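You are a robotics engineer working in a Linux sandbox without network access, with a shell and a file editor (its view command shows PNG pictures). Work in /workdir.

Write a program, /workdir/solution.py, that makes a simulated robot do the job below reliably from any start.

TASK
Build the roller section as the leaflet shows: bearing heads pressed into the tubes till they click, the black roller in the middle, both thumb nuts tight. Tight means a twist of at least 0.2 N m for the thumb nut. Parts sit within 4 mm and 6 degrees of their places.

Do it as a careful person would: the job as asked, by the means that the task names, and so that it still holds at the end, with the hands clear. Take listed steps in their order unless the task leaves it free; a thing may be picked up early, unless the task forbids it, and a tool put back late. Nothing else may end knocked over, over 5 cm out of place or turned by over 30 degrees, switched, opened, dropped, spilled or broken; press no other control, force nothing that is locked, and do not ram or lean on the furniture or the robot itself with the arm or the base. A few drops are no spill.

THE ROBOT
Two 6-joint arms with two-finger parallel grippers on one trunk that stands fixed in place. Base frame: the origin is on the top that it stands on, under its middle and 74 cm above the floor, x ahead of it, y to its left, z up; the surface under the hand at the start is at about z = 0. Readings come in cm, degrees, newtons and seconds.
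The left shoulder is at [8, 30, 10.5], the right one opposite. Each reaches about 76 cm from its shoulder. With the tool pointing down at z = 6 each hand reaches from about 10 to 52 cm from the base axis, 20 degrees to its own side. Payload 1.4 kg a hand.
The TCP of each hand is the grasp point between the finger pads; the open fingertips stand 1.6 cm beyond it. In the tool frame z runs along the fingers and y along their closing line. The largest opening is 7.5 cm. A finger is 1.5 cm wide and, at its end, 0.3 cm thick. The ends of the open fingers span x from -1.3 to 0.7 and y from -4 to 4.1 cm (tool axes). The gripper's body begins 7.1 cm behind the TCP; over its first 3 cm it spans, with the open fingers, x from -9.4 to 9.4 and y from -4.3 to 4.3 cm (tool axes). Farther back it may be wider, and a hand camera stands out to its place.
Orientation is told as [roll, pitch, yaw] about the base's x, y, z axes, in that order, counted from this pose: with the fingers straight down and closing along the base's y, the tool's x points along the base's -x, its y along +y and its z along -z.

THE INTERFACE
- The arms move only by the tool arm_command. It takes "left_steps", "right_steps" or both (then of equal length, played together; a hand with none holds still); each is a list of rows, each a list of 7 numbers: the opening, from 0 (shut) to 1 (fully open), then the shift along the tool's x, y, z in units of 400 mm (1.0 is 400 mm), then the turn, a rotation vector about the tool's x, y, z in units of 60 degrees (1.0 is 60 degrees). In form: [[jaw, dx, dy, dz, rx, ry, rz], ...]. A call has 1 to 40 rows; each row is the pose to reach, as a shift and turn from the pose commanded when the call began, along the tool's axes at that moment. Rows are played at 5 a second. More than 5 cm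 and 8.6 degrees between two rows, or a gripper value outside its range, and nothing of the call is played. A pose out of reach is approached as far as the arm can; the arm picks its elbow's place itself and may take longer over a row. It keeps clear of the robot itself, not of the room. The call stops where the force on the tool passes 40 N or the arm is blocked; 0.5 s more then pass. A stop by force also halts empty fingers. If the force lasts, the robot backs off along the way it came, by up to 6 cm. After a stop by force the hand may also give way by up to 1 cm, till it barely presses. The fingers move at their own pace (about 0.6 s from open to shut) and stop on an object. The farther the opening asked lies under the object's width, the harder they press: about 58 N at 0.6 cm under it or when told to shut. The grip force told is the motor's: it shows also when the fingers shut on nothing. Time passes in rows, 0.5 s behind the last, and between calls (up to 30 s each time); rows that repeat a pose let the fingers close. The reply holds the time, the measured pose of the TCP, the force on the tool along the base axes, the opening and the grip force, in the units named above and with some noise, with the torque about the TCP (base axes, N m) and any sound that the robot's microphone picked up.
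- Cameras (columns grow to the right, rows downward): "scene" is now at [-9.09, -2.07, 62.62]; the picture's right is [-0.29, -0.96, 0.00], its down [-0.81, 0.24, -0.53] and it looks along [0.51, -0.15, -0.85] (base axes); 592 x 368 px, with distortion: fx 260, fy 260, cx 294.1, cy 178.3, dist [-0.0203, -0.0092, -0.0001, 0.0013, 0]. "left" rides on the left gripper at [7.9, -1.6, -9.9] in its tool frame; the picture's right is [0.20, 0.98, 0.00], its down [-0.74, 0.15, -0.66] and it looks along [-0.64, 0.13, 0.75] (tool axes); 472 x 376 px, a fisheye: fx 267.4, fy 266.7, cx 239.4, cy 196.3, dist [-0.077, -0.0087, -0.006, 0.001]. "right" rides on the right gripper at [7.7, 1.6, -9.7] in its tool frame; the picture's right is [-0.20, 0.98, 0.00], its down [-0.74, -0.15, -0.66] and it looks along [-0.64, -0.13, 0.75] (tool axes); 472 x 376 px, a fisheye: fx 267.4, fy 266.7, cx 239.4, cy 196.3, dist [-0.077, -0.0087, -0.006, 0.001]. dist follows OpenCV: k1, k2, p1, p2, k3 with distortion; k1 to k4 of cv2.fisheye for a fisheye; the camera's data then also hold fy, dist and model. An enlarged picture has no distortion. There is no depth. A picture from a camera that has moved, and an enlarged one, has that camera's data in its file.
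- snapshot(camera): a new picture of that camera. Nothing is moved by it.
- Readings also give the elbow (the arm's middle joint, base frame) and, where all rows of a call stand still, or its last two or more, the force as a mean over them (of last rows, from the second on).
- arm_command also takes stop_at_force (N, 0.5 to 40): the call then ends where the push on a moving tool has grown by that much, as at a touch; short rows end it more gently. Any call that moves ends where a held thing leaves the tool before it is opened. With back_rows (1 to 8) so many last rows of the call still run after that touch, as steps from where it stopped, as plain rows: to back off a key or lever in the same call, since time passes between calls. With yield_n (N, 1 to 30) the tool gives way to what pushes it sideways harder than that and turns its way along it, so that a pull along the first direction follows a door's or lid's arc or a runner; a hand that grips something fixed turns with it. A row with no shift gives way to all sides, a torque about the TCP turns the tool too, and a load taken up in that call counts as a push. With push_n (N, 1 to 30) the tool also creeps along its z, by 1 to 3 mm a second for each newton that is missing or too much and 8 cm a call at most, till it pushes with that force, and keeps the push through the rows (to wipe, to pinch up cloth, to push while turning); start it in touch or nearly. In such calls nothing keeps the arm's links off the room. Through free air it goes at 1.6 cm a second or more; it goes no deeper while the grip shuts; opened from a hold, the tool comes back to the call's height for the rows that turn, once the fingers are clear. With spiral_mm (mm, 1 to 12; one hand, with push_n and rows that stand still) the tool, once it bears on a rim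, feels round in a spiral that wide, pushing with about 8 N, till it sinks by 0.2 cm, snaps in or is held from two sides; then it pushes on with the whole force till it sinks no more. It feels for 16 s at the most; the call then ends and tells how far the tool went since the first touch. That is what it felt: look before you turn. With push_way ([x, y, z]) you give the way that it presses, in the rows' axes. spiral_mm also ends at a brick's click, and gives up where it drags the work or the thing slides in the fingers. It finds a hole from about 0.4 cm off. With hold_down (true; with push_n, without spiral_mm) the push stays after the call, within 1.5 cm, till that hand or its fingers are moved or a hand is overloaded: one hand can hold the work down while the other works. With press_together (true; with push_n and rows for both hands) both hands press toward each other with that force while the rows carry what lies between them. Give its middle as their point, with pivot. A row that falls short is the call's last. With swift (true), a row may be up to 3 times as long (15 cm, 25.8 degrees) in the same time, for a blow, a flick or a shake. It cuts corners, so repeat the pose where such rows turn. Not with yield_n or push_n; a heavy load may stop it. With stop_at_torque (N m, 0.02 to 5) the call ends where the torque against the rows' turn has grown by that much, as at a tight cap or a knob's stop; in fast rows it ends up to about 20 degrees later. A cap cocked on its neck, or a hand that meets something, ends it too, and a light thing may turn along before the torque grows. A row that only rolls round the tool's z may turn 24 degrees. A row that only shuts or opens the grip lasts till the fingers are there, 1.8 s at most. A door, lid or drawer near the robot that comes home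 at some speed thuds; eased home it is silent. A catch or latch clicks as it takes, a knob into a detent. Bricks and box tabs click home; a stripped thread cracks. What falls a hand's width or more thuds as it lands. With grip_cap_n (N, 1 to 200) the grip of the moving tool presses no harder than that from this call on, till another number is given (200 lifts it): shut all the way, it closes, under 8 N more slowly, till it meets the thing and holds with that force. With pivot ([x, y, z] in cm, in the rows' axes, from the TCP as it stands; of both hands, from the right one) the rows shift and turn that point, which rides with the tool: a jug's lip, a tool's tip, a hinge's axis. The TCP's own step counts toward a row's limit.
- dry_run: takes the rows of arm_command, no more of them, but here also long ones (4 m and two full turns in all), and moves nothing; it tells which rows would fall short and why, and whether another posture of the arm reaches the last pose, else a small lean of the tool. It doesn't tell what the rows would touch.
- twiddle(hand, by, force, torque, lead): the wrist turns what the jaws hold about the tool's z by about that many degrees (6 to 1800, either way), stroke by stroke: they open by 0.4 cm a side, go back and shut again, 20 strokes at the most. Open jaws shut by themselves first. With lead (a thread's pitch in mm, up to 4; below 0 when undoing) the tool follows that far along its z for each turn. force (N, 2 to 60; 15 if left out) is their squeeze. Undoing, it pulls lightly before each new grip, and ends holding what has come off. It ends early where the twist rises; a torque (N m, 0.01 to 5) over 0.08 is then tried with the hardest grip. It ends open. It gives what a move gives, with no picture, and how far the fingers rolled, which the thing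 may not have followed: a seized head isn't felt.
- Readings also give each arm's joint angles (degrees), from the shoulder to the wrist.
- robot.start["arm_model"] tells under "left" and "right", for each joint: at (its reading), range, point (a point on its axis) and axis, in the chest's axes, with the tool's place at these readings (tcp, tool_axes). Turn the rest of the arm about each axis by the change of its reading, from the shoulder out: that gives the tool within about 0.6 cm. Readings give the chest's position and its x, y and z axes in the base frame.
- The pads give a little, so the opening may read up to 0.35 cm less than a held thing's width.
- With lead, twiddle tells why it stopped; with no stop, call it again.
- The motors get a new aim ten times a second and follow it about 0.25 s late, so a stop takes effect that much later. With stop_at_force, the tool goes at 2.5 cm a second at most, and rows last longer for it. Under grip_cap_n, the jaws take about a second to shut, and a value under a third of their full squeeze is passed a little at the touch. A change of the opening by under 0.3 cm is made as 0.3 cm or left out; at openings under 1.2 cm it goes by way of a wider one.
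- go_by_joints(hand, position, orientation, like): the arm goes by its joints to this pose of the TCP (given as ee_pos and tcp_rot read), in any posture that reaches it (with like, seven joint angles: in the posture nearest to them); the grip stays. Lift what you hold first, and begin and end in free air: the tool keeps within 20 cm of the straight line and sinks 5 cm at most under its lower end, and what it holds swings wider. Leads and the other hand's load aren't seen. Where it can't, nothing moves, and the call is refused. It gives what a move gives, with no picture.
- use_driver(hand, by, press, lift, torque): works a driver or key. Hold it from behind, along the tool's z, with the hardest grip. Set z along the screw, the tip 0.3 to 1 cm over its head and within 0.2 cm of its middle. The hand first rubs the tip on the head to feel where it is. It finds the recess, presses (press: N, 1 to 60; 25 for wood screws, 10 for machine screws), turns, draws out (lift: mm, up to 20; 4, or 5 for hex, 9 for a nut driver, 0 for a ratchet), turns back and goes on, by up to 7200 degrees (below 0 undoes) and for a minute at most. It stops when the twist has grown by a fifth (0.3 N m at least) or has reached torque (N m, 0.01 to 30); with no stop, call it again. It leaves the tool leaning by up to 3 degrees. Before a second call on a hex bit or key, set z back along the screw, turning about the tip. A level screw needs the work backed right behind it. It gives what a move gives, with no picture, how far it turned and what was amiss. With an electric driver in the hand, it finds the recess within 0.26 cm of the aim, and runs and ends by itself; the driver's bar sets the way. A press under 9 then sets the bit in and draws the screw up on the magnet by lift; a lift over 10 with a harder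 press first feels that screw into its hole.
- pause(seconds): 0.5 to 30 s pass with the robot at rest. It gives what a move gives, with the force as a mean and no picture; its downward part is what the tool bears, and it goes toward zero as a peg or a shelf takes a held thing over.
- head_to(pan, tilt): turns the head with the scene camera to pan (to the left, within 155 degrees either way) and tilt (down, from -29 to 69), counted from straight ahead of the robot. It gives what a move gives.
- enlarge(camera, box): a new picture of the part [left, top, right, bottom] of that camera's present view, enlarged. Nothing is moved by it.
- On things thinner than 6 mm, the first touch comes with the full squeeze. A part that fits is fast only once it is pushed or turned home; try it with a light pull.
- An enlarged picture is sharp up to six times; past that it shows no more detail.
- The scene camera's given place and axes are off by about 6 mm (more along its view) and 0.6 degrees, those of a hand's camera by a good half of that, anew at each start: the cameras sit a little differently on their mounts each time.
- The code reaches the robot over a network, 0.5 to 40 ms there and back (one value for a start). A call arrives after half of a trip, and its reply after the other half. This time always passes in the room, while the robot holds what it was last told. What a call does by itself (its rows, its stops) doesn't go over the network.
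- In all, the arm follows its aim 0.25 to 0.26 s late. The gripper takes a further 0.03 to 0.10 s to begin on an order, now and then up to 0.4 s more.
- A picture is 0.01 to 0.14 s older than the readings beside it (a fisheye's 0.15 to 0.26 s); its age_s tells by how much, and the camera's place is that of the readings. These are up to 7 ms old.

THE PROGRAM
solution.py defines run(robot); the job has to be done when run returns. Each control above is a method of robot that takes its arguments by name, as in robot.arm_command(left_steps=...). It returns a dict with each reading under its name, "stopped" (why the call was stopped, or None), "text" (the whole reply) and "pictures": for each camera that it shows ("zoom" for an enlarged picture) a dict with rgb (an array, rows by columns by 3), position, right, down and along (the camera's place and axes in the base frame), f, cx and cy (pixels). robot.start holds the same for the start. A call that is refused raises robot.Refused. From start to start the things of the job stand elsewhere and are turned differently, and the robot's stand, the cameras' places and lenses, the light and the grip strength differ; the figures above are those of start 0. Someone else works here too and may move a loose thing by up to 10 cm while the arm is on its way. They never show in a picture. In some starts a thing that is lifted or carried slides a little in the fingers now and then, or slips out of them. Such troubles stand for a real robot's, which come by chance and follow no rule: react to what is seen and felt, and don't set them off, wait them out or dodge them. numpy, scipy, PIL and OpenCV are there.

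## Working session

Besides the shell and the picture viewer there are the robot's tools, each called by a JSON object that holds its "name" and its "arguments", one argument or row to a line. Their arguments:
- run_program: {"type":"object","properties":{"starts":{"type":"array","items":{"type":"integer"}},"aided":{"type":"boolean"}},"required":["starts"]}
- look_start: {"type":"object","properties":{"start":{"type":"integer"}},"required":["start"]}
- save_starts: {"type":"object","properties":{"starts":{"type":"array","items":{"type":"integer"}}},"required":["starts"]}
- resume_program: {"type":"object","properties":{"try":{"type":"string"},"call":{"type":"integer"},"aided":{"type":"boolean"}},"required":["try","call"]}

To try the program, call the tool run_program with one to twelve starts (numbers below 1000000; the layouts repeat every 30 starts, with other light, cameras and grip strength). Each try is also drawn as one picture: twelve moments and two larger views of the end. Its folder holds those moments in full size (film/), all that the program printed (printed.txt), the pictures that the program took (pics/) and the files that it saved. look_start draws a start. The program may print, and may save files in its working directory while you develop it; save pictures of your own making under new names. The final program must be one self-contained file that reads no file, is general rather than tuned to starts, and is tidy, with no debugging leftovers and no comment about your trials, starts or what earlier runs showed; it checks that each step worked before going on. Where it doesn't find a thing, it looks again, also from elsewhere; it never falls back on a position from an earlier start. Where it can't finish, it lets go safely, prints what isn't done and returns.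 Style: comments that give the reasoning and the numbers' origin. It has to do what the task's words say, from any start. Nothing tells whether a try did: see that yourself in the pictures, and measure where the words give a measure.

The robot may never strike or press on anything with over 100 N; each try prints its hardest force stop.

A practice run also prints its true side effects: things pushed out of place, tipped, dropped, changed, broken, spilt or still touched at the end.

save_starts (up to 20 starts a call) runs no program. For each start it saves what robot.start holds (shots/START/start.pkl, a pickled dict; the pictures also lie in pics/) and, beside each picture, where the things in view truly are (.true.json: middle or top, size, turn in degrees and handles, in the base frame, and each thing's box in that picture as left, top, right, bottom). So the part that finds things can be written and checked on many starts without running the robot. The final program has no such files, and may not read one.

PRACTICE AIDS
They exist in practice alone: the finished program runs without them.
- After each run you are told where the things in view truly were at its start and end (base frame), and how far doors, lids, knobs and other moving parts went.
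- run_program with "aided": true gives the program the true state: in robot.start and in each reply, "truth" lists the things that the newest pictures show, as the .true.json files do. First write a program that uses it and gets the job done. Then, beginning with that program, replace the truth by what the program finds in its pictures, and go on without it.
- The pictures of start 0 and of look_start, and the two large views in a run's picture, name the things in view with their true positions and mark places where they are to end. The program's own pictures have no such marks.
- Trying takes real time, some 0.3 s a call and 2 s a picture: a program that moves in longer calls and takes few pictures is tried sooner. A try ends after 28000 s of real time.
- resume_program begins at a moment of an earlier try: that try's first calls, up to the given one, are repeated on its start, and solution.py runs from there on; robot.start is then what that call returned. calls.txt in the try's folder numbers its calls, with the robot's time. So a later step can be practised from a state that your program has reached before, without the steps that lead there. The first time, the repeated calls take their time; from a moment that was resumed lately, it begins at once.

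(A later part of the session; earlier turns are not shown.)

```bash
cd /workdir && cat src/p3*.py src/p4*.py src/p5_*.py src/p5b*.py
```

```text
# ---------------------------------------------------------------- pictures

def camera_pose(picture):
    T = pose(picture['position'])
    T[:3, :3] = Rotation.from_matrix(np.array([picture[k] for k in ('right', 'down', 'along')]).T).as_matrix()
    return T


class Lens:
    """Maps points in a camera's frame to pixels."""

    def __init__(self, picture):
        self.focal = np.array([picture['f'], picture.get('fy', picture['f'])])
        self.centre = np.array([picture['cx'], picture['cy']])
        self.dist = picture.get('dist')
        self.fisheye = picture.get('model') == 'fisheye'
        self.size = np.array(picture['rgb'].shape[1::-1])

    def pixels(self, points):
        flat = points[..., :2] / np.maximum(points[..., 2:], .1)
        radius = norm(flat)[..., None] + 1e-9
        if self.fisheye:
            off = np.arctan(radius)
            flat = flat * off * np.polyval([*self.dist[::-1], 1], off * off) / radius
        elif self.dist is not None:
            flat = flat * np.polyval([self.dist[1], self.dist[0], 1], np.minimum(radius, 2) ** 2)
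        return flat * self.focal + self.centre

    def covers(self, pixels, rim=4):
        inside = ((pixels > rim) & (pixels < self.size - 1 - rim)).all(-1)
        # The fisheye's picture ends in a circle of about 255 px.
        return inside & (norm(pixels - self.centre) < 245) if self.fisheye else inside


class View:
    """A picture with the true pose of its camera, prepared for matching edges and colours."""
    BINS = 8

    def __init__(self, picture, T, balls=np.zeros((0, 4))):
        self.lens, self.T, self.balls, self.rgb = Lens(picture), T, balls, picture['rgb']
        red, green, blue = cv2.split(cv2.GaussianBlur(self.rgb.astype(np.float32), (0, 0), 1.2) + 8)
        grey = (red + green + blue) / 3
        # Ratios, so that neither the light's strength nor a shadow matters much.
        self.colours = {'blue': (blue > 1.45 * red) & (blue > 1.12 * green),
                        'yellow': (red > 1.6 * blue) & (green > 1.4 * blue) & (green > .62 * red),
                        'dark': (grey < .7 * np.median(grey)) & (np.abs(red - blue) < .3 * grey)}
        self.colours['top'] = green > 1.07 * np.maximum(red, blue)
        self.colours['plain'] = ~(self.colours['top'] | self.colours['blue'] | (red > 1.6 * blue))
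        self.colours['pale'] = self.colours['plain'] & ~self.colours['dark']
        # Colour counts extra: grey metal and the green top can be equally bright.
        planes = cv2.GaussianBlur(self.rgb.astype(np.float32), (0, 0), .8)
        planes += .6 * (planes - planes.mean(2, keepdims=True))
        self.dx, self.dy = (cv2.Sobel(planes, cv2.CV_32F, i, 1 - i) / 8 for i in (1, 0))
        xx, yy, xy = (np.einsum('ijk,ijk->ij', a, b) for a, b in ((self.dx,) * 2, (self.dy,) * 2, (self.dx, self.dy)))
        strength = np.sqrt((xx + yy + np.hypot(xx - yy, 2 * xy)) / 2)
        self.faint = 2.2 * max(np.percentile(strength, 35), .6)
        facing = np.arctan2(2 * xy, xx - yy) / 2
        edges = cv2.Canny(*((20 * strength * f(facing)).astype(np.int16) for f in (np.cos, np.sin)),
                          20 * self.faint, 32 * self.faint, L2gradient=True) > 0
        bins = facing * self.BINS / np.pi
        self.to_edge = np.stack([cv2.distanceTransform(
            np.uint8(~edges | (np.abs((bins - k + self.BINS / 2) % self.BINS - self.BINS / 2) > .9)), cv2.DIST_L2, 3)
            for k in range(self.BINS)])

    def project(self, T, points):
        return self.lens.pixels(carry(inverse(self.T) @ T, points))

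    def scale(self, T):
        """Pixels per cm at T."""
        return self.lens.focal[0] / norm(T[:3, 3] - self.T[:3, 3])

    def shows(self, T, points, others, near=False):
        """Which points are in the picture and hidden neither by the arms nor by other things."""
        eye, world = self.T[:3, 3], carry(T, points)
        keep = self.lens.covers(self.project(T, points))
        reach, centres = norm(world - eye), self.balls[:, :3] - eye
        along = unit(world - eye) @ centres.T
        keep &= ~((norm(centres) ** 2 - along ** 2 < (1.4 * self.balls[:, 3]) ** 2)
                  & (along > 2 * self.balls[:, 3]) & (along < reach[:, None])).any(1)
        for other in others:
            local = carry(inverse(other.T), np.vstack([eye, world]))
            keep &= ~other.shape.hides(local[0], local[1:], shrink=-.1 if near else .1)
        return keep

    def edges(self, shape, T, others=(), hidden=False):
        """The edge points of a shape at T that should show, and their normals in the picture."""
        points, ways = shape.outline((inverse(T) @ self.T)[:3, 3])
        keep = slice(None) if hidden else self.shows(T, points, others)
        along = unit(self.project(T, points[keep] + .01 * ways[keep]) - self.project(T, points[keep]))
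        return points[keep], along[:, ::-1] * (1, -1)

    def patches(self, shape, T, others=(), hidden=False):
        """The points on the coloured faces of a shape at T that should show, and their colours."""
        eye = (inverse(T) @ self.T)[:3, 3]
        pick = np.flatnonzero(shape.tints.astype(bool))
        pick = pick[::1 + len(pick) // 200]
        pick = pick[~shape.hides(eye, shape.skin[pick] + .05 * unit(eye - shape.skin[pick]), shrink=0)]
        if not hidden:
            pick = pick[self.shows(T, shape.skin[pick], others)]
        return shape.skin[pick], shape.tints[pick]

    def sample(self, maps, pixels, *first):
        u, v = (np.clip(np.rint(pixels[..., i]).astype(int), 0, self.lens.size[i] - 1) for i in (0, 1))
        return maps[(*first, v, u)]

    def bins(self, normals):
        return np.rint(np.arctan2(normals[:, 1], normals[:, 0]) * self.BINS / np.pi).astype(int) % self.BINS

    def colour_share(self, T, points, tints):
        pixels = self.project(T, points)
        return sum(self.sample(self.colours[tint], pixels[..., tints == tint, :]).sum(-1)
                   for tint in set(tints)) / max(len(tints), 1)

    def offsets(self, pixels, normals, reach):
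        """How far along its normal each point lies from the nearest edge of its direction; 99 with none in reach."""
        steps = np.arange(-np.ceil(reach) - 1, np.ceil(reach) + 2)
        where = (pixels[:, None] + steps[:, None] * normals[:, None]).astype(np.float32)
        dx, dy = (cv2.remap(d, where, None, cv2.INTER_CUBIC) for d in (self.dx, self.dy))
        nx, ny = normals.T[:, :, None, None]
        across, along = norm(dx * nx + dy * ny), norm(dy * nx - dx * ny)
        before, here, after = across[:, :-2], across[:, 1:-1], across[:, 2:]
        peak = (here >= before) & (here > after) & (here > self.faint) & (along[:, 1:-1] < .6 * here)
        peak &= here > .25 * across.max(1, keepdims=True)
        found = np.where(peak, steps[1:-1] + .5 * (after - before) / np.maximum(2 * here - before - after, 1e-6), 99)
        return found[np.arange(len(found)), np.abs(found).argmin(1)]


SURE = .9      # a match of the right thing scores 1 to 1.4, a chance one seldom reaches this


class Sight:
    """A shape's pose as fitted to a picture, with its covariance and the share of edges and colours that agree."""

    def __init__(self, T, cov, edges=0., colour=0., count=0):
        self.T, self.cov, self.edges, self.colour, self.count = T, cov, edges, colour, count
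        self.score = edges + .5 * min(colour, .8)
        self.clear = self.score > SURE or edges > .6        # from close by, steel takes the colour of what it mirrors


def sensitivity(view, T, points, normals):
    """Pixels that each edge point moves along its normal for a step of the pose."""
    moved = view.project(nudged(T, np.vstack([np.zeros(6), 1e-4 * np.eye(6)])), points)
    return np.einsum('kni,ni->nk', moved[1:] - moved[0], normals) / 1e-4


def anneal(view, shape, guess, cov, others):
    """Search the poses that cov allows for the one whose edges and colours match best, from coarse to fine."""
    root = np.linalg.cholesky(cov)
    blur = max(view.scale(guess) * shape.size / 40, 1.5)
    crowd, best = None, guess
    while True:
        points, normals = view.edges(shape, best, others)
        if len(points) < 8:
            return best
        pick = RANDOM.permutation(len(points))[:90]
        points, normals = points[pick], normals[pick]
        patch, tints = (a[::3] for a in view.patches(shape, best, others))
        # Steps are drawn so that each moves the edges by about the present blur.
        effect = sensitivity(view, best, points, normals) @ root / blur
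        stiffness = np.eye(6) + effect.T @ effect / len(points)
        if crowd is None:
            crowd = RANDOM.normal(size=(int(np.clip(60 * np.sqrt(np.linalg.det(stiffness)), 200, 12000)), 6))
            crowd[0] = 0
        else:
            steps = RANDOM.normal(size=(400, 6)) @ np.linalg.cholesky(np.linalg.inv(stiffness)).T
            crowd = np.vstack([crowd, crowd[RANDOM.integers(len(crowd), size=400)] + .6 * steps])
        poses = nudged(guess, crowd @ root.T)
        near = view.sample(view.to_edge, view.project(poses, points), view.bins(normals))
        merit = (1 / (1 + (near / blur) ** 2)).mean(1) + .4 * view.colour_share(poses, patch, tints)
        order = np.argsort(.002 * norm(crowd) ** 2 - merit)
        crowd, best = crowd[order[:25]], poses[order[0]]
        if blur < 1.2:
            return best
        blur *= .78


def fit(view, shape, guess, cov, others=(), search=True):
    """The most likely pose of a shape in a view, given a guess with its covariance."""
    T = anneal(view, shape, guess, cov, others) if search else guess
    prior = np.linalg.inv(cov)
    # Edges are found to about 0.4 px, and the shapes are true to about 0.015 cm.
    noise = np.hypot(.4, .015 * view.scale(T))
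    for width in noise * np.array([4, 3, 2.5, 2, 2, 2]):
        points, normals = view.edges(shape, T, others)
        if len(points) < 8:
            return Sight(guess, cov)
        miss = view.offsets(view.project(T, points), normals, 2 * width)
        effect = sensitivity(view, T, points, normals)
        # Neighbouring points err together, so all of them count as 30 at the most.
        weight = np.maximum(1 - (miss / (2 * width)) ** 2, 0) ** 2 * min(1, 30 / len(points)) / noise ** 2
        known = prior + effect.T @ (weight[:, None] * effect)
        T = nudged(T, np.linalg.solve(known, effect.T @ (weight * miss) - prior @ gap(T, guess)))
    return Sight(T, np.linalg.inv(known), np.mean(1 / (1 + (miss / (2 * noise)) ** 4)),
                 view.colour_share(T, *view.patches(shape, T, others)), len(points))


TOP_COLOUR = np.array([98, 124, 100])


def stitched(tiles, focal=1000):
    """One picture from enlarged tiles that share a camera pose."""
    lenses = [Lens(tile) for tile in tiles]
    corners = np.array([(np.array([(0, 0), lens.size - 1]) - lens.centre) / lens.focal for lens in lenses]) * focal
    centre = -np.floor(corners.min((0, 1)))
    size = np.ceil(corners.max((0, 1)) + centre).astype(int)
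    rgb, filled = np.zeros((size[1], size[0], 3), np.float32), np.zeros(size[::-1], bool)
    for tile, lens in zip(tiles, lenses):
        grow = focal / lens.focal
        warp = np.c_[np.diag(grow), centre - grow * lens.centre], tuple(size), None
        layer = cv2.warpAffine(np.float32(tile['rgb']), *warp, cv2.INTER_CUBIC, cv2.BORDER_REPLICATE)
        inside = cv2.warpAffine(np.ones(lens.size[::-1], np.uint8), *warp, cv2.INTER_NEAREST) > 0
        if (inside & filled).any():     # each tile has its own exposure
            layer *= np.median((rgb[inside & filled] + 1) / (layer[inside & filled] + 1))
        rgb[~filled] = layer[~filled]
        filled |= inside
    rgb *= TOP_COLOUR / np.median(rgb, (0, 1))      # the top fills most of it: this undoes the light's cast
    return {'rgb': np.uint8(np.clip(rgb, 0, 255)), 'f': focal, 'cx': centre[0], 'cy': centre[1]}


# ---------------------------------------------------------------- an arm's geometry

JOINTS = [0, 1, 3, 4, 5, 6]     # the third of the seven readings is no joint
STRETCHED = np.array([0, 0, 90, 0, 90, 0]) * DEG    # readings with the upper arm upright and all else level
AXES = np.array([Z, Y, Y, Y, Z, X])
LEVEL_TOOL = spin(Y, 90 * DEG)
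OPEN = 7.5


def finger_balls():
    """Balls (x, y, z, radius) that fill one finger, y counted from its pad; a wedge that widens toward -x."""
    balls = []
    for z in (1.44, .9, .3, -.3, -1., -1.7, -2.6, -3.6, -4.7, -5.8, -6.8):
        radius = np.interp(z, (-6.8, -1.6, 1.4), (1.35, .33, .16))
        back = np.interp(z, (-6.8, -3.8, -1.6, 0, 1.4), (-9.4, -4.6, -2.3, -1.2, -.65))
        count = int(np.ceil((.7 - back) / max(2 * radius, .55)))
        balls += [(x, radius, z, radius) for x in np.linspace(back + radius, .7 - radius, count)]
    return np.array(balls)


FINGER = finger_balls()
PALM = np.array([(x, y, -8.4, 1.4) for x in np.linspace(-8.2, -.4, 4) for y in np.linspace(-3.1, 3.1, 4)]
                + [(-4.4, 0, -12, 3.3), (-4.4, 0, -15.5, 3.6), (-8, 0, -11.5, 2.)])


class Chain:
    """Closed-form kinematics of an arm: a waist, three parallel hinges, a side swing and a roll."""

    def __init__(self, start, hand):
        model = start['arm_model'][hand]
        points = np.vstack([np.array(model['point'])[JOINTS], model['tcp']]) + start['chest position']
        axes = unit(np.array(model['axis'])[JOINTS])
        for i, change in enumerate(STRETCHED - np.array(model['at'])[JOINTS] * DEG):
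            turn = spin(axes[i], change)
            points[i + 1:] = carry(turn, points[i + 1:] - points[i]) + points[i]
            axes[i + 1:] = carry(turn, axes[i + 1:])
        # The arms mirror each other, so some joints count the other way.
        self.signs = np.sign(np.sum(axes * AXES, 1))
        self.limits = np.sort((np.array(model['range'])[JOINTS] * DEG - STRETCHED[:, None]) * self.signs[:, None])
        self.foot = pose(points[0] * (X + Y))
        wrist = np.array([points[4, 0], points[0, 1], points[3, 2]])
        self.links = np.diff([self.foot[:3, 3], *points[1:4], wrist, points[6]], axis=0) * (X + Z)
        tool = self.tool_reading(start, hand)
        self.mount = inverse(tool) @ camera_pose(start['pictures'][hand])
        eye = self.mount[:3, 3]
        self.stalk = np.array([(*(eye - 1.2 * self.mount[:3, 2]), 1.7)]
                              + [(*p, .9) for p in between(eye - 2 * Z, (-2, 0, -13), 2.)])

    @staticmethod
    def tool_reading(reply, hand):
        T = pose(reply[hand + '_ee_pos'])
        T[:3, :3] = Rotation.from_euler('xyz', reply[hand + '_tcp_rot'], degrees=True).as_matrix() * (-1, 1, -1)
        return T

    def frames(self, q):
        """The frames behind the six joints, and the tool's."""
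        T, out = self.foot, []
        for i, (link, axis) in enumerate(zip([0 * Z, *self.links[:4], 0 * Z], AXES)):
            T = T @ pose(link, np.multiply.outer(q[..., i], axis))
            out.append(T)
        return out + [T @ pose(self.links[4]) @ LEVEL_TOOL]

    def forward(self, q):
        return self.frames(q)[-1]

    def backward(self, T):
        """Joint angles for tool poses, elbow up; NaN out of reach. Limits are not looked at."""
        T = inverse(self.foot) @ T
        R = T[..., :3, :3] @ LEVEL_TOOL[:3, :3].T
        wrist = T[..., :3, 3] - R @ self.links[4]
        waist = np.arctan2(wrist[..., 1], wrist[..., 0])
        M = spin(Z, -waist)[..., :3, :3] @ R
        pitch = np.arctan2(-M[..., 2, 0], M[..., 0, 0])
        # In the arm's plane, as complex numbers x - iz, a turn about y is a multiplication.
        shoulder, upper, fore, last = self.links[:4] @ (1, 0, -1j)
        goal = norm(wrist[..., :2]) - 1j * wrist[..., 2] - last * np.exp(1j * pitch) - shoulder
        cosine = (abs(goal) ** 2 - abs(upper) ** 2 - abs(fore) ** 2) / (2 * abs(upper * fore))
        elbow = np.where(abs(cosine) < .995, np.arccos(np.clip(cosine, -1, 1)), np.nan) - np.angle(fore / upper)
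        lean = np.angle(goal * np.conj(upper + fore * np.exp(1j * elbow)))
        return np.stack([waist, lean, elbow, pitch - lean - elbow, np.arcsin(np.clip(M[..., 1, 0], -1, 1)),
                         np.arctan2(-M[..., 1, 2], M[..., 1, 1])], -1)

    def slack(self, q):
        """The angle left to the nearest joint limit; negative beyond one."""
        return np.nan_to_num(np.minimum(q - self.limits[:, 0], self.limits[:, 1] - q).min(-1), nan=-9)

    def torques(self, q, point, force, twist=0 * Z):
        """Joint torques (N m) that make the hand exert a twist (N m), and a force at a point of the tool frame."""
        frames = self.frames(q)
        at = carry(frames[6], np.array([point], float))[..., 0, :]
        return np.stack([np.sum(T[..., :3, :3] @ axis * (np.cross((at - T[..., :3, 3]) / 100, force) + twist), -1)
                         for T, axis in zip(frames, AXES)], -1)

    def hand_balls(self, width):
        finger = FINGER + (0, width / 2, 0, 0)
        return np.vstack([finger, finger * (1, -1, 1, 1), PALM, self.stalk])

    def balls(self, q, width):
        """Balls (x, y, z, radius) that fill the fingers, the palm and the links, in that order."""
        frames = self.frames(q)
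        parts = [(frames[6], self.hand_balls(width)),
                 (frames[3], np.array([(0, 0, 0, 4.3), (4, 0, 1, 4), (7.4, 0, 4, 3.8), (7.4, 0, 7, 3.8)])),
                 (frames[2], np.array([(0, 0, 0, 5)] + [(x, 0, 5.5, 4.2) for x in range(3, 23, 4)])),
                 (frames[1], np.array([(0, 0, z, 4.8) for z in range(20, -4, -4)]))]
        return np.concatenate([np.concatenate([carry(T, b[:, :3]), np.broadcast_to(b[:, 3:], q.shape[:-1] + (len(b), 1))], -1)
                               for T, b in parts], -2)


# ---------------------------------------------------------------- finding things in the survey

class Thing:
    def __init__(self, shape, T):
        self.shape, self.T = shape, T

    @property
    def kind(self):
        return KINDS.get(self.shape)

    @property
    def name(self):
        return self.kind.name if self.kind else 'frame'

    def distance(self, points):
        return self.shape.distance(carry(inverse(self.T), points))

    def bounds(self):
        middle, half = self.middle(), np.abs(self.T[:3, :3]) @ (self.shape.high - self.shape.low) / 2
        return middle - half, middle + half

    def skin(self):
        return carry(self.T, self.shape.skin)

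    def sunk(self, other):
        """Whether it lies deeper in another thing than an error of sight explains."""
        return other.distance(self.skin()).min() < -.7

    def middle(self):
        return carry(self.T, self.shape.middle[None])[0]


GRID_STEP = .25
GRID = np.stack(np.meshgrid(np.arange(-10, 70, GRID_STEP), np.arange(-85, 70, GRID_STEP), indexing='ij'), -1)
TOP_AREA = np.array([(2, -68), (57, 52)])      # the part of the top that is searched


def attitudes(tilts, step, turn=360, rolls=(0,)):
    """Orientations in which a thing may lie: its z axis tilted and turned about the vertical, in degrees."""
    return [spin(Z, yaw * DEG) @ spin(Y, tilt * DEG) @ spin(Z, roll * DEG) for tilt in tilts for roll in rolls
            for yaw in (np.arange(0, turn, step) if tilt % 180 else [0])]


def resting(shape, attitude, place, floor):
    """The pose with the shape's middle over a place and its lowest point on a floor."""
    points = carry(attitude, np.vstack([shape.points, shape.skin]))
    middle = carry(attitude, shape.middle[None])[0]
    return shifted(attitude, np.r_[place[:2] - middle[:2], floor - points[:, 2].min()])


def match_map(view, shape, ways, floor, known):
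    """For each orientation and each place of the grid, how well the shape's edges and colours match there.

    The picture is first laid onto the level plane through the shape's middle. In that plane the shape looks
    the same all over a block of 14 cm, so one template serves a whole block.
    """
    eye, level = view.T[:3, 3], floor + Thing(shape, resting(shape, ways[0], 0 * Z, 0)).middle()[2]
    pixels = view.project(pose(level * Z), np.dstack([GRID, 0 * GRID[..., 0]]))
    blur = view.lens.focal[0] / (1.25 * eye[2]) * (.13 + .008 * shape.size)
    maps = np.float32(1 / (1 + (view.sample(view.to_edge, pixels, slice(None)) / blur) ** 2))
    colour = view.sample(view.colours[next(filter(None, shape.tints))], pixels) & view.lens.covers(pixels)
    spots = np.argwhere(colour)
    colour[tuple(spots.T)] = view.shows(pose(level * Z), np.c_[GRID[colour], np.zeros(len(spots))], known, near=True)
    side = int(14 / GRID_STEP)
    windows = np.lib.stride_tricks.sliding_window_view(np.concatenate([maps, colour[None]], dtype=np.float32), (side, side), (1, 2))
    scores = np.zeros((len(ways),) + colour.shape, np.float16)
    first, last = ((TOP_AREA - GRID[0, 0]) / GRID_STEP).astype(int)
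    for i in range(first[0], last[0], side):
        for j in range(first[1], last[1], side):
            if colour[i - 4:i + side + 4, j - 4:j + side + 4].sum() < 30:
                continue
            place = GRID[i + side // 2, j + side // 2]
            for k, way in enumerate(ways):
                T = resting(shape, way, place, floor)
                points, normals = view.edges(shape, T, hidden=True)
                patch = view.patches(shape, T, hidden=True)[0]
                for points, layers, weight in ((points, view.bins(normals), 1), (patch, [view.BINS] * len(patch), .5)):
                    pick = np.linspace(0, len(points) - 1, min(len(points), int(64 * weight))).astype(int)
                    rays = carry(T, points[pick]) - eye
                    cells = ((eye + rays * (level - eye[2]) / rays[:, 2:])[:, :2] - place) / GRID_STEP + (i, j)
                    cells = np.clip(np.rint(cells).astype(int), 0, np.array(windows.shape[1:3]) - 1)
                    found = windows[np.array(layers, int)[pick], cells[:, 0], cells[:, 1]]
                    scores[k, i:i + side, j:j + side] += weight * found.sum(0) / max(len(pick), 1)
    return scores


def find(view, shape, ways, count, known, cov, floor=BOARD_TOP / 2):
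    """Up to `count` things of a shape in the view, best first, leaving out what is known already."""
    scores = match_map(view, shape, ways, floor, known)
    best = np.float32(scores.max(0))
    peaks = np.argwhere((best >= cv2.dilate(best, np.ones((7, 7)))) & (best > .5))
    things = []
    for i, j in peaks[np.argsort(-best[tuple(peaks.T)])][:2 * count + 5]:
        near, tried = scores[:, i - 2:i + 3, j - 2:j + 3].max((1, 2)), []
        for k in np.argsort(-near):
            if len(tried) < 4 and near[k] > near.max() - .2 and all(norm(gap(ways[k], way)) > 10 * DEG for way in tried):
                tried.append(ways[k])
                sight = fit(view, shape, resting(shape, ways[k], GRID[i, j], floor), cov, known)
                thing = Thing(shape, sight.T)
                shown = sight.count / len(view.edges(shape, sight.T, hidden=True)[0])
                thing.score, thing.cov = sight.score * shown ** .2, sight.cov
                if not any(thing.sunk(other) for other in known if BOARD not in (shape, other.shape)):
                    things.append(thing)
    found = []
    for thing in sorted(things, key=lambda thing: -thing.score):
        # What fills the same part of the picture as a better match is the same thing.
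        if view.shows(np.eye(4), 2 * thing.skin() - view.T[:3, 3], found).mean() > .5:
            found.append(thing)
    return found[:count]


def level(view, flats, things):
    """Correct the camera's pose, given to 0.6 cm and 0.6 degrees, so that the flat things stand on the top."""
    def residuals(step):
        out = [step / np.repeat([.6, .6 * DEG], 3)]
        for thing in flats:
            T = nudged(view.T, step) @ inverse(view.T) @ thing.T
            root = np.linalg.cholesky((thing.cov + spread(.05, .2))[2:5, 2:5])
            out.append(np.linalg.solve(root, [T[2, 3], -T[1, 2], T[0, 2]]))
        return np.concatenate(out)

    camera = nudged(view.T, least_squares(residuals, np.zeros(6), loss='soft_l1').x)
    for thing in things:
        thing.T = camera @ inverse(view.T) @ thing.T
    for thing in flats:
        T = thing.T
        place = camera[:3, 3] + (T[:3, 3] - camera[:3, 3]) * camera[2, 3] / (camera[2, 3] - T[2, 3])
        thing.T = pose(place, np.arctan2(T[1, 0], T[0, 0]) * Z)
    view.T = camera


def set_down(thing, eye, supports):
    """A picture tells a distance poorly: move the thing along the line of sight, up to 1.5 cm, till it rests."""
    ray = unit(thing.middle() - eye)
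    points = carry(thing.T, np.vstack([thing.shape.points, thing.shape.skin]))
    shifts = np.arange(-1.5, 1.5, .05)
    moved = points + np.multiply.outer(shifts, ray)[:, None]
    free = np.min([moved[..., 2]] + [support.distance(moved) for support in supports], (0, 2)) > 0
    touches = shifts[:-1][free[:-1] & ~free[1:]]
    if len(touches):
        thing.T = shifted(thing.T, min(touches, key=abs) * ray)


# ---------------------------------------------------------------- the loose parts and how to hold them

class Grasps:
    """Tool poses in a thing's frame, with the thing's width there and how poor a hold each gives."""

    def __init__(self, poses, widths, costs):
        self.poses, self.widths, self.costs = np.array(poses), np.array(widths), np.array(costs)

    def only(self, keep):
        return Grasps(self.poses[keep], self.widths[keep], self.costs[keep])


def grasps_on(shape, seats, tilts):
    """Grasps across the z axis at seats (z, width, roll, cost), where no other step of the shape is in the way.

    Tilt 0 comes from +z; a positive tilt lowers the camera's side. A narrow thing may be held nearer to the
    fingertips, which are 1.6 cm beyond the TCP; these have to pass the axis of a round one.
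    """
    rows, depths = [], np.array([0, .35, .7, 1, 1.3] + [1.6, 2] * (not shape.round.any()))
    for z, width, roll, cost in seats:
        finger = FINGER + (0, width / 2 + .03, 0, 0)
        balls = np.vstack([finger, finger * (1, -1, 1, 1), PALM + (0, 0, 0, .5)])
        for tilt in tilts:
            poses = spin(Z, roll * DEG) @ pose(z * Z, (180 - tilt) * DEG * Y) @ pose(np.outer(-depths, Z))
            free = (shape.distance(carry(poses @ pose(.25 * Z), balls[:, :3])) > balls[:, 3]).all(1)
            rows += [(poses[i], width, cost + .8 * depths[i] ** 2) for i in np.flatnonzero(free)[:1 if width > 4.8 else None]]
    return Grasps(*zip(*rows))


class Kind:
    """A sort of loose part: its weight, the ways it may lie, its turns onto itself about z, and its grasps.

    `rests` are the ways in which it may be put down on the bare top, each with a cost if it could roll.
    """

    def __init__(self, name, shape, weight, ways, rests, seats, tilts, turn_step=15):
        self.name, self.weight, self.ways, self.rests = name, weight, ways, rests
        self.turns = spin(Z, np.arange(0, 360, turn_step) * DEG)
        self.grasps = grasps_on(shape, seats, tilts)
        self.doubt = spread((.7, .7, .6), 3 if shape.size > 10 else 11)     # of a match in the survey


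ALL_ROUND = np.arange(-170, 181, 10)
ACROSS = ALL_ROUND[np.abs(np.abs(ALL_ROUND) - 90) <= 40]
FLIPS = spin(X, np.array([0, np.pi]))
HEAD_WEIGHT = .3
KINDS = {
    HEAD: Kind('bearing head', HEAD, HEAD_WEIGHT, attitudes((0, 35, 77, 132, 180), 30),
               [([pose()], 0), (attitudes((77,), 90), 8)],
               [(1.75, 2 * AXLE_RADIUS, 0, 0), (FLANGE / 2, 5, 0, 1), (-.8, 4.48, 0, 1)], ALL_ROUND),
    NUT: Kind('thumb nut', NUT, .1, attitudes(range(0, 181, 30), 30),
              [([pose()], 0), (attitudes((90,), 90), 8)], [(1.25, 2 * NUT_RADIUS, 0, 0)], ALL_ROUND),
    GUIDE: Kind('side guide', GUIDE, 1., attitudes((90,), 3, 180, (0, 90)), [(attitudes((90,), 45, 180), 0)],
                [(z, width, roll, (z / 5) ** 2) for z in (-6, -3.75, -2, 0, 2, 3.75, 6)
                 for width, roll in ((1.8, 0), (2.4, 90))], ACROSS, 180)}
for name, shapes, weight in (('steel tube', STEEL, 2.9), ('black tube', BLACK, 1.5)):
    for heads, shape in enumerate(shapes):
        KINDS[shape] = Kind(name, shape, weight + heads * HEAD_WEIGHT, attitudes((90, 0), 5, 360 if heads == 1 else 180),
                            [(attitudes((90,), 90), 6)],
                            [(z, 2 * TUBE_RADIUS, 0, (z / 3.5) ** 2) for z in np.arange(-4.5, 5, 1.5)], ACROSS)
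```

```bash
cd /workdir && cat src/p6*.py
```

```text
# ---------------------------------------------------------------- driving an arm

# Each joint acts as a spring toward its aim; the force readings give the stiffness (N m per radian).
STIFFNESS = np.array([80, 80, 80, 10, 10, 10])
# How far a joint comes to rest behind its aim, unloaded and per N m that it bears, and how much that scatters.
FRICTION, LOAD_FRICTION = np.array([[.35, .1, .45, .45, .55, .6], [0, .27, .12, .5, .7, 0]]) * DEG
SCATTER = .13 * DEG
# How far a link trails its motor, and how far it sags per N m.
PLAY, SAG = np.array([[.17, .03, .01, .04, .06, .06], [0, .08, 0, .45, .55, 0]]) * DEG
HAND_WEIGHT, HAND_MIDDLE = 10, (-4.4, 0, -10)
# What is unknown about an arm, as standard deviations: the joints' zeros, the foot's place and tilt, and the
# camera's place and turn on its mount.
ARM_DOUBT = np.r_[np.array([.7, .7, .6, 3.5, 2, 3.5]) * DEG, 1.4, .6, .5, np.array([.3, 1.1, .01]) * DEG,
                  .35, .35, .7, np.full(3, .3 * DEG)]
JOINT_SETS = (np.arange(64)[:, None] >> np.arange(6)) % 2


class Cloud:
    """Balls as an obstacle."""

    def __init__(self, balls):
        self.balls = balls

    def bounds(self):
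        return (self.balls[:, :3] - self.balls[:, 3:]).min(0), (self.balls[:, :3] + self.balls[:, 3:]).max(0)

    def distance(self, points):
        return (cdist(points, self.balls[:, :3]) - self.balls[:, 3]).min(1)


class Arm:
    """One arm, driven by its true joint angles: its errors, friction and load are allowed for here."""

    def __init__(self, cell, hand):
        self.cell, self.hand = cell, hand
        self.side = 1 if hand == 'left' else -1
        self.read = Chain(cell.reply, hand)
        self.lens = Lens(cell.reply['pictures'][hand])
        self.set_errors(0 * ARM_DOUBT)
        self.motors = self.aim = self.read.backward(Chain.tool_reading(cell.reply, hand))
        self.aim_sure = False
        self.way = np.zeros(6)          # the side of its play on which each motor stands, -1 to 1
        self.trim = np.zeros(6)         # the part of the load that is not accounted for, as an angle
        self.opening = OPEN
        self.calibrated = False
        self.busy = False               # holding something for the other hand to work on
        self.held, self.held_width, self.grip = None, 0, np.eye(4)

    def set_errors(self, errors):
        self.errors, self.true = errors, copy.copy(self.read)
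        self.true.foot = nudged(self.read.foot, errors[6:12])
        self.true.mount = self.read.mount @ pose(errors[12:15], errors[15:])
        self.true.limits = self.read.limits + errors[:6, None]

    def sense(self):
        motors = self.read.backward(Chain.tool_reading(self.cell.reply, self.hand))
        self.motors, self.way = motors, np.clip(self.way + (motors - self.motors) / PLAY, -1, 1)
        if self.held:
            self.held.T = self.tool() @ self.grip

    def load(self, q):
        """Joint torques that bear what the hand holds."""
        if self.held is None:
            return 0 * q
        return self.true.torques(q, carry(self.grip, self.held.shape.middle[None])[0], self.held.kind.weight * Z)

    def burden(self, q):
        """Joint torques that bear the hand with its load; the robot itself allows for the hand alone."""
        return self.true.torques(q, HAND_MIDDLE, HAND_WEIGHT * Z) + self.load(q)

    def bend(self, q, way):
        """True joint angles less read ones."""
        return self.errors[:6] - way * PLAY - SAG * self.burden(q)

    def q(self):
        return self.motors + self.bend(self.motors + self.errors[:6], self.way)

    def tool(self):
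        return self.true.forward(self.q())

    def camera(self):
        return self.tool() @ self.true.mount

    def width(self):
        return self.cell.reply[self.hand + '_grip_width']

    def has_lost(self):
        return self.width() < self.held_width - .5

    def balls(self):
        return self.true.balls(self.q(), self.width())

    def friction(self, q):
        return FRICTION + LOAD_FRICTION * np.abs(self.burden(q))

    def aims(self, path, force, point=0 * Z):
        """The aims under which the arm follows a finely sampled path, and the joints' ways along it.

        On the way, a point of the tool frame is to exert a force.
        """
        ways = [self.way]
        for step in np.diff(path, axis=0):
            ways.append(np.clip(ways[-1] + step / (.06 * DEG), -1, 1))
        ways = np.array(ways)
        pull = ways * self.friction(path) + self.trim + (self.load(path) + self.true.torques(path, point, force)) / STIFFNESS
        return path - self.bend(path, ways) + pull, ways

    def within_limits(self, aims):
        return np.clip(aims, *(self.read.limits + (.3 * DEG, -.3 * DEG)).T)

    def command(self, aims, swift=False):
        """Play one row for each aim; returns why the arm stopped early, if it did."""
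        aims = self.within_limits(aims)
        for part in np.split(aims, range(40, len(aims), 40)):
            steps = inverse(self.read.forward(self.aim)) @ self.read.forward(part)
            rows = np.c_[np.full(len(part), self.opening / OPEN), steps[:, :3, 3] / 40, rotvec(steps[:, :3, :3]) / (60 * DEG)]
            reply = self.cell.call('arm_command', swift=swift, **{self.hand + '_steps': rows.tolist()})
            self.aim = part[-1]
            stop = reply['stopped'] or ('fell short' if 'as far as the arm can' in reply['text'] else None)
            if stop:
                self.recover_aim()
                return stop
        return None

    def recover_aim(self):
        """After a call that went its own way: the force read is the joints' pull toward their aims."""
        reply = self.cell.call('pause', seconds=.6)
        force = reply.get(self.hand + '_mean force', reply[self.hand + '_contact_force'])
        pull = self.read.torques(self.motors, 0 * Z, np.array(force), np.array(reply[self.hand + '_moment']))
        self.aim, self.aim_sure = self.motors - pull / STIFFNESS, False

    def renew_aim(self):
        """Make the aim exactly known again, by the one call that takes an absolute pose. Only in free air."""
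        aim = self.within_limits(self.aim)
        T = self.read.forward(aim)
        like = np.insert((aim * self.read.signs + STRETCHED) / DEG, 2, 0)
        turn = Rotation.from_matrix(T[:3, :3] * (-1, 1, -1)).as_euler('xyz', degrees=True)
        try:
            self.cell.call('go_by_joints', hand=self.hand, position=T[:3, 3].tolist(), orientation=turn.tolist(),
                           like=like.tolist())
            self.aim, self.aim_sure = aim, True
        except Setback:
            pass        # the estimate serves till the next chance

    def drive(self, aims, pace=1.):
        """Go through aims, easing in and out; pace 1 is 4.5 cm or 8 degrees a row."""
        aims = refined(np.vstack([self.aim, aims]))
        steps = gap(*(self.read.forward(part) for part in (aims[1:], aims[:-1])))
        effort = np.r_[0, np.cumsum(np.maximum(norm(steps[:, :3]) / 4.5, norm(steps[:, 3:]) / (8 * DEG)) + 1e-9)]
        count = int(np.ceil(effort[-1] / pace + 1.3))
        speeds = np.minimum(np.minimum(np.arange(1, count + 1) * .5, np.arange(count, 0, -1) * .37), 1)
        marks = np.r_[np.cumsum(speeds) / speeds.sum(), 1] * effort[-1]
        stop = self.command(np.stack([np.interp(marks, effort, column) for column in aims.T], 1), swift=pace > 1)
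        if stop:
            raise Setback(f'the {self.hand} arm stopped: {stop}')

    def follow(self, path, pace=1., force=0 * Z):
        """Go through true joint angles."""
        aims, ways = self.aims(refined(path), force)
        self.drive(aims, pace)
        self.way = np.where(np.abs(path - path[-1]).max(0) > 2 * DEG, ways[-1], self.way)
        self.sense()

    def line(self, goal, start=None):
        """True joint angles along the straight line to a tool pose."""
        start = self.tool() if start is None else start
        step = gap(goal, start)
        count = int(max(norm(step[:3]) / .5, norm(step[3:]) / (2 * DEG))) + 2
        return self.true.backward(nudged(start, np.outer(np.linspace(0, 1, count), step)))

    def slide(self, goal, pace=.3):
        path = self.line(goal)
        if self.true.slack(path).min() < -DEG:
            raise Setback(f'the {self.hand} arm does not reach')
        self.follow(path, pace)

    def draw_off(self, by, pace=.2):
        """Shift the hand straight, as far of the way as the arm reaches."""
        path = self.line(shifted(self.tool(), by))
        path = path[np.logical_and.accumulate(self.true.slack(path) > -DEG)]
        if len(path) > 1:
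            self.follow(path, pace)

    def settle(self, goal, points=np.zeros((1, 3)), within=.07, tries=6, upright=.4):
        """Bring some points of the tool frame to where the goal has them; returns the miss in cm.

        Each joint that moves adds its scatter, so as few as serve are moved. The others' aims are put in the
        middle of their friction, where they stay still. Height counts by the factor `upright`.
        """
        def miss(q):
            T = self.true.forward(q)
            apart = (carry(goal, points) - carry(T, points)) * (1, 1, upright) / np.sqrt(len(points))
            return np.r_[apart.ravel(), 3.5 * gap(goal, T)[3:]]

        urge = np.zeros(6)
        for attempt in range(tries + 1):
            q, before = self.q(), self.motors
            error = miss(q)
            note('   settle', norm(error), gap(goal, self.tool())[:3])
            if norm(error) < within or attempt == tries or not norm(error) < 4:
                return norm(error)
            effects = -slopes(miss, q) * JOINT_SETS[1:, None]
            steps = np.linalg.solve(np.swapaxes(effects, 1, 2) @ effects + np.eye(6), (error @ effects)[..., None])
            left = ((error - (effects @ steps)[..., 0]) ** 2).sum(1) + .6 * SCATTER ** 2 * (effects ** 2).sum((1, 2))
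            step = steps[left.argmin(), :, 0]
            way = np.sign(step)
            urge = np.where(urge * way > 0, urge, 0)
            step += np.abs(way) * (way - self.way) * PLAY
            pull = way * self.friction(q) + self.load(q) / STIFFNESS
            aim = before + step + pull + self.trim + urge - way * SCATTER
            stop = self.command(np.array([aim, aim]))
            if stop:
                raise Setback(f'the {self.hand} arm stopped: {stop}')
            moved = way * (self.motors - before) > .08 * DEG
            self.trim += moved * .4 * (aim - self.motors - pull - self.trim)
            urge = np.where(moved, urge / 2, urge + way * .17 * DEG)

    def jaws(self, opening):
        self.opening = float(np.clip(opening, 0, OPEN))
        self.command(np.array([self.aim] * 2))

    def relax(self):
        """Stop pushing, so that the hand stays where it is when its fingers open."""
        self.trim = 0 * self.trim
        self.drive(self.motors[None], .5)

    def push(self, force, point=0 * Z):
        """Aim so that a point of the tool frame exerts a force where it is; returns why the arm stopped, if it did."""
        aim = self.aims(self.q()[None], force, point)[0][0]
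        return self.command(self.aim + np.outer((.35, .7, 1, 1), aim - self.aim))

    def room(self, q, obstacles, width=None, held=None, grip=None, far=3., top=True):
        """For each posture, the least distance from the arm and what it carries to the obstacles and the top."""
        if not len(q):
            return np.zeros(0)
        balls = self.true.balls(q, self.width() if width is None else width)[:, :-3]    # the shoulder stays put
        foot = self.true.foot[:3, 3]
        hand = balls[:, :len(self.true.hand_balls(0))]
        balls[:, 2 * len(FINGER):, 3] += .4         # all but the fingers is known less well
        if held is not None:
            skin = carry(self.true.forward(q) @ grip, held.skin[::1 + len(held.skin) // 150])
            load = np.dstack([skin, np.full(skin.shape[:2], .1)])
            balls, hand = np.hstack([balls, load]), np.hstack([hand, load])
        room = np.full(len(q), float(far))
        if top:
            own = carry(self.true.frames(q)[1], np.outer((-6, 0, 6, 12, 18), Z))      # its own foot and upper arm
            own[:, 0] = foot + 3 * Z
            to_own = norm(hand[:, ::3, None, :3] - own[:, None]) - hand[:, ::3, None, 3] - 5.5
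            room = np.min([room, (balls[..., 2] - balls[..., 3]).min(1), to_own.min((1, 2))], 0)
        for obstacle in obstacles:
            low, high = obstacle.bounds()
            reach = balls[..., 3:] + far
            rows, columns = np.nonzero(((balls[..., :3] > low - reach) & (balls[..., :3] < high + reach)).all(-1))
            if len(rows):
                np.minimum.at(room, rows, obstacle.distance(balls[rows, columns, :3]) - balls[rows, columns, 3])
        return room

    def route(self, goal, margin=2.):
        """A path to a posture that keeps a margin, or near its ends as much as they leave.

        Random postures are joined into a road map; only the legs of the shortest way are tested.
        """
        obstacles = self.cell.obstacles(self)
        load = (self.held.shape, self.grip) if self.held else (None, None)

        def room(q):
            return self.room(q, obstacles, None, *load, far=margin + .1)

        nodes = ends = np.array([self.q(), goal])
        tools, allowed = self.true.forward(ends), room(ends) - .25

        def clear(q):
            away = norm(self.true.forward(q)[:, None, :3, 3] - tools[:, :3, 3])
            return room(q) > np.minimum((allowed + .07 * margin * np.maximum(away - 1, 0)).min(1), margin)

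        def passable(a, b):
            fine = refined(nodes[[a, b]], 1.5 * DEG)
            return all(clear(part).all() for part in (fine[3::6], fine) if len(part))

        tested = {}
        for scatter in (.1, .2, .3, .45, .6, .8, 1.1):
            # Detours lift the hand more often than not: the shoulder and elbow turn back.
            noise = RANDOM.normal(size=(40, 6)) * (.4, .4, .4, .7, .6, .6) + (0, -.4, -.3, 0, 0, 0)
            vias = ends[0] + RANDOM.beta(.3, .3, (40, 1)) * (ends[1] - ends[0]) + scatter * noise
            lifted = self.true.backward(shifted(tools, 30 * scatter * Z))
            vias = np.clip(np.vstack([vias, lifted[np.isfinite(lifted).all(1)]]), *(self.true.limits + (5 * DEG, -5 * DEG)).T)
            nodes = np.vstack([nodes, vias[clear(vias)]])
            costs = cdist(nodes, nodes) + .05
            for leg, free in tested.items():
                costs[leg] = costs[leg[::-1]] = costs[leg] if free else np.inf
            for _ in range(40):
                before, stops = dijkstra(costs, indices=1, return_predecessors=True)[1], [0]
                while before[stops[-1]] >= 0:
                    stops.append(before[stops[-1]])
                if stops[-1] != 1:
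                    break
                for leg in zip(stops, stops[1:]):
                    if leg not in tested:
                        tested[leg] = passable(*leg)
                    if not tested[leg]:
                        costs[leg] = costs[leg[::-1]] = np.inf
                        break
                else:
                    return nodes[stops]
        if margin < 1:
            raise Setback(f'no free way for the {self.hand} arm')
        return self.route(goal, .6 * margin)

    def travel(self, goal, margin=2.):
        if not self.aim_sure:
            self.renew_aim()
        self.trim = 0 * self.trim
        self.follow(self.route(goal, margin), .7 if self.held else 1.)

    def park(self):
        """Swing out sideways, clear of the scene camera's view; a loaded hand stays over the top."""
        goal = np.array([(10 if self.held else 105) * self.side, 15, -5, 62, 0, 0]) * DEG
        if norm(self.q() - goal) > 10 * DEG:
            self.travel(goal, 3.)


def refined(path, step=.5 * DEG):
    """A path through joint angles with further points, so that no joint moves more than a step between two."""
    legs = [np.linspace(a, b, int(np.abs(b - a).max() / step) + 2)[1:] for a, b in zip(path, path[1:])]
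    return np.vstack([path[:1], *legs])
```

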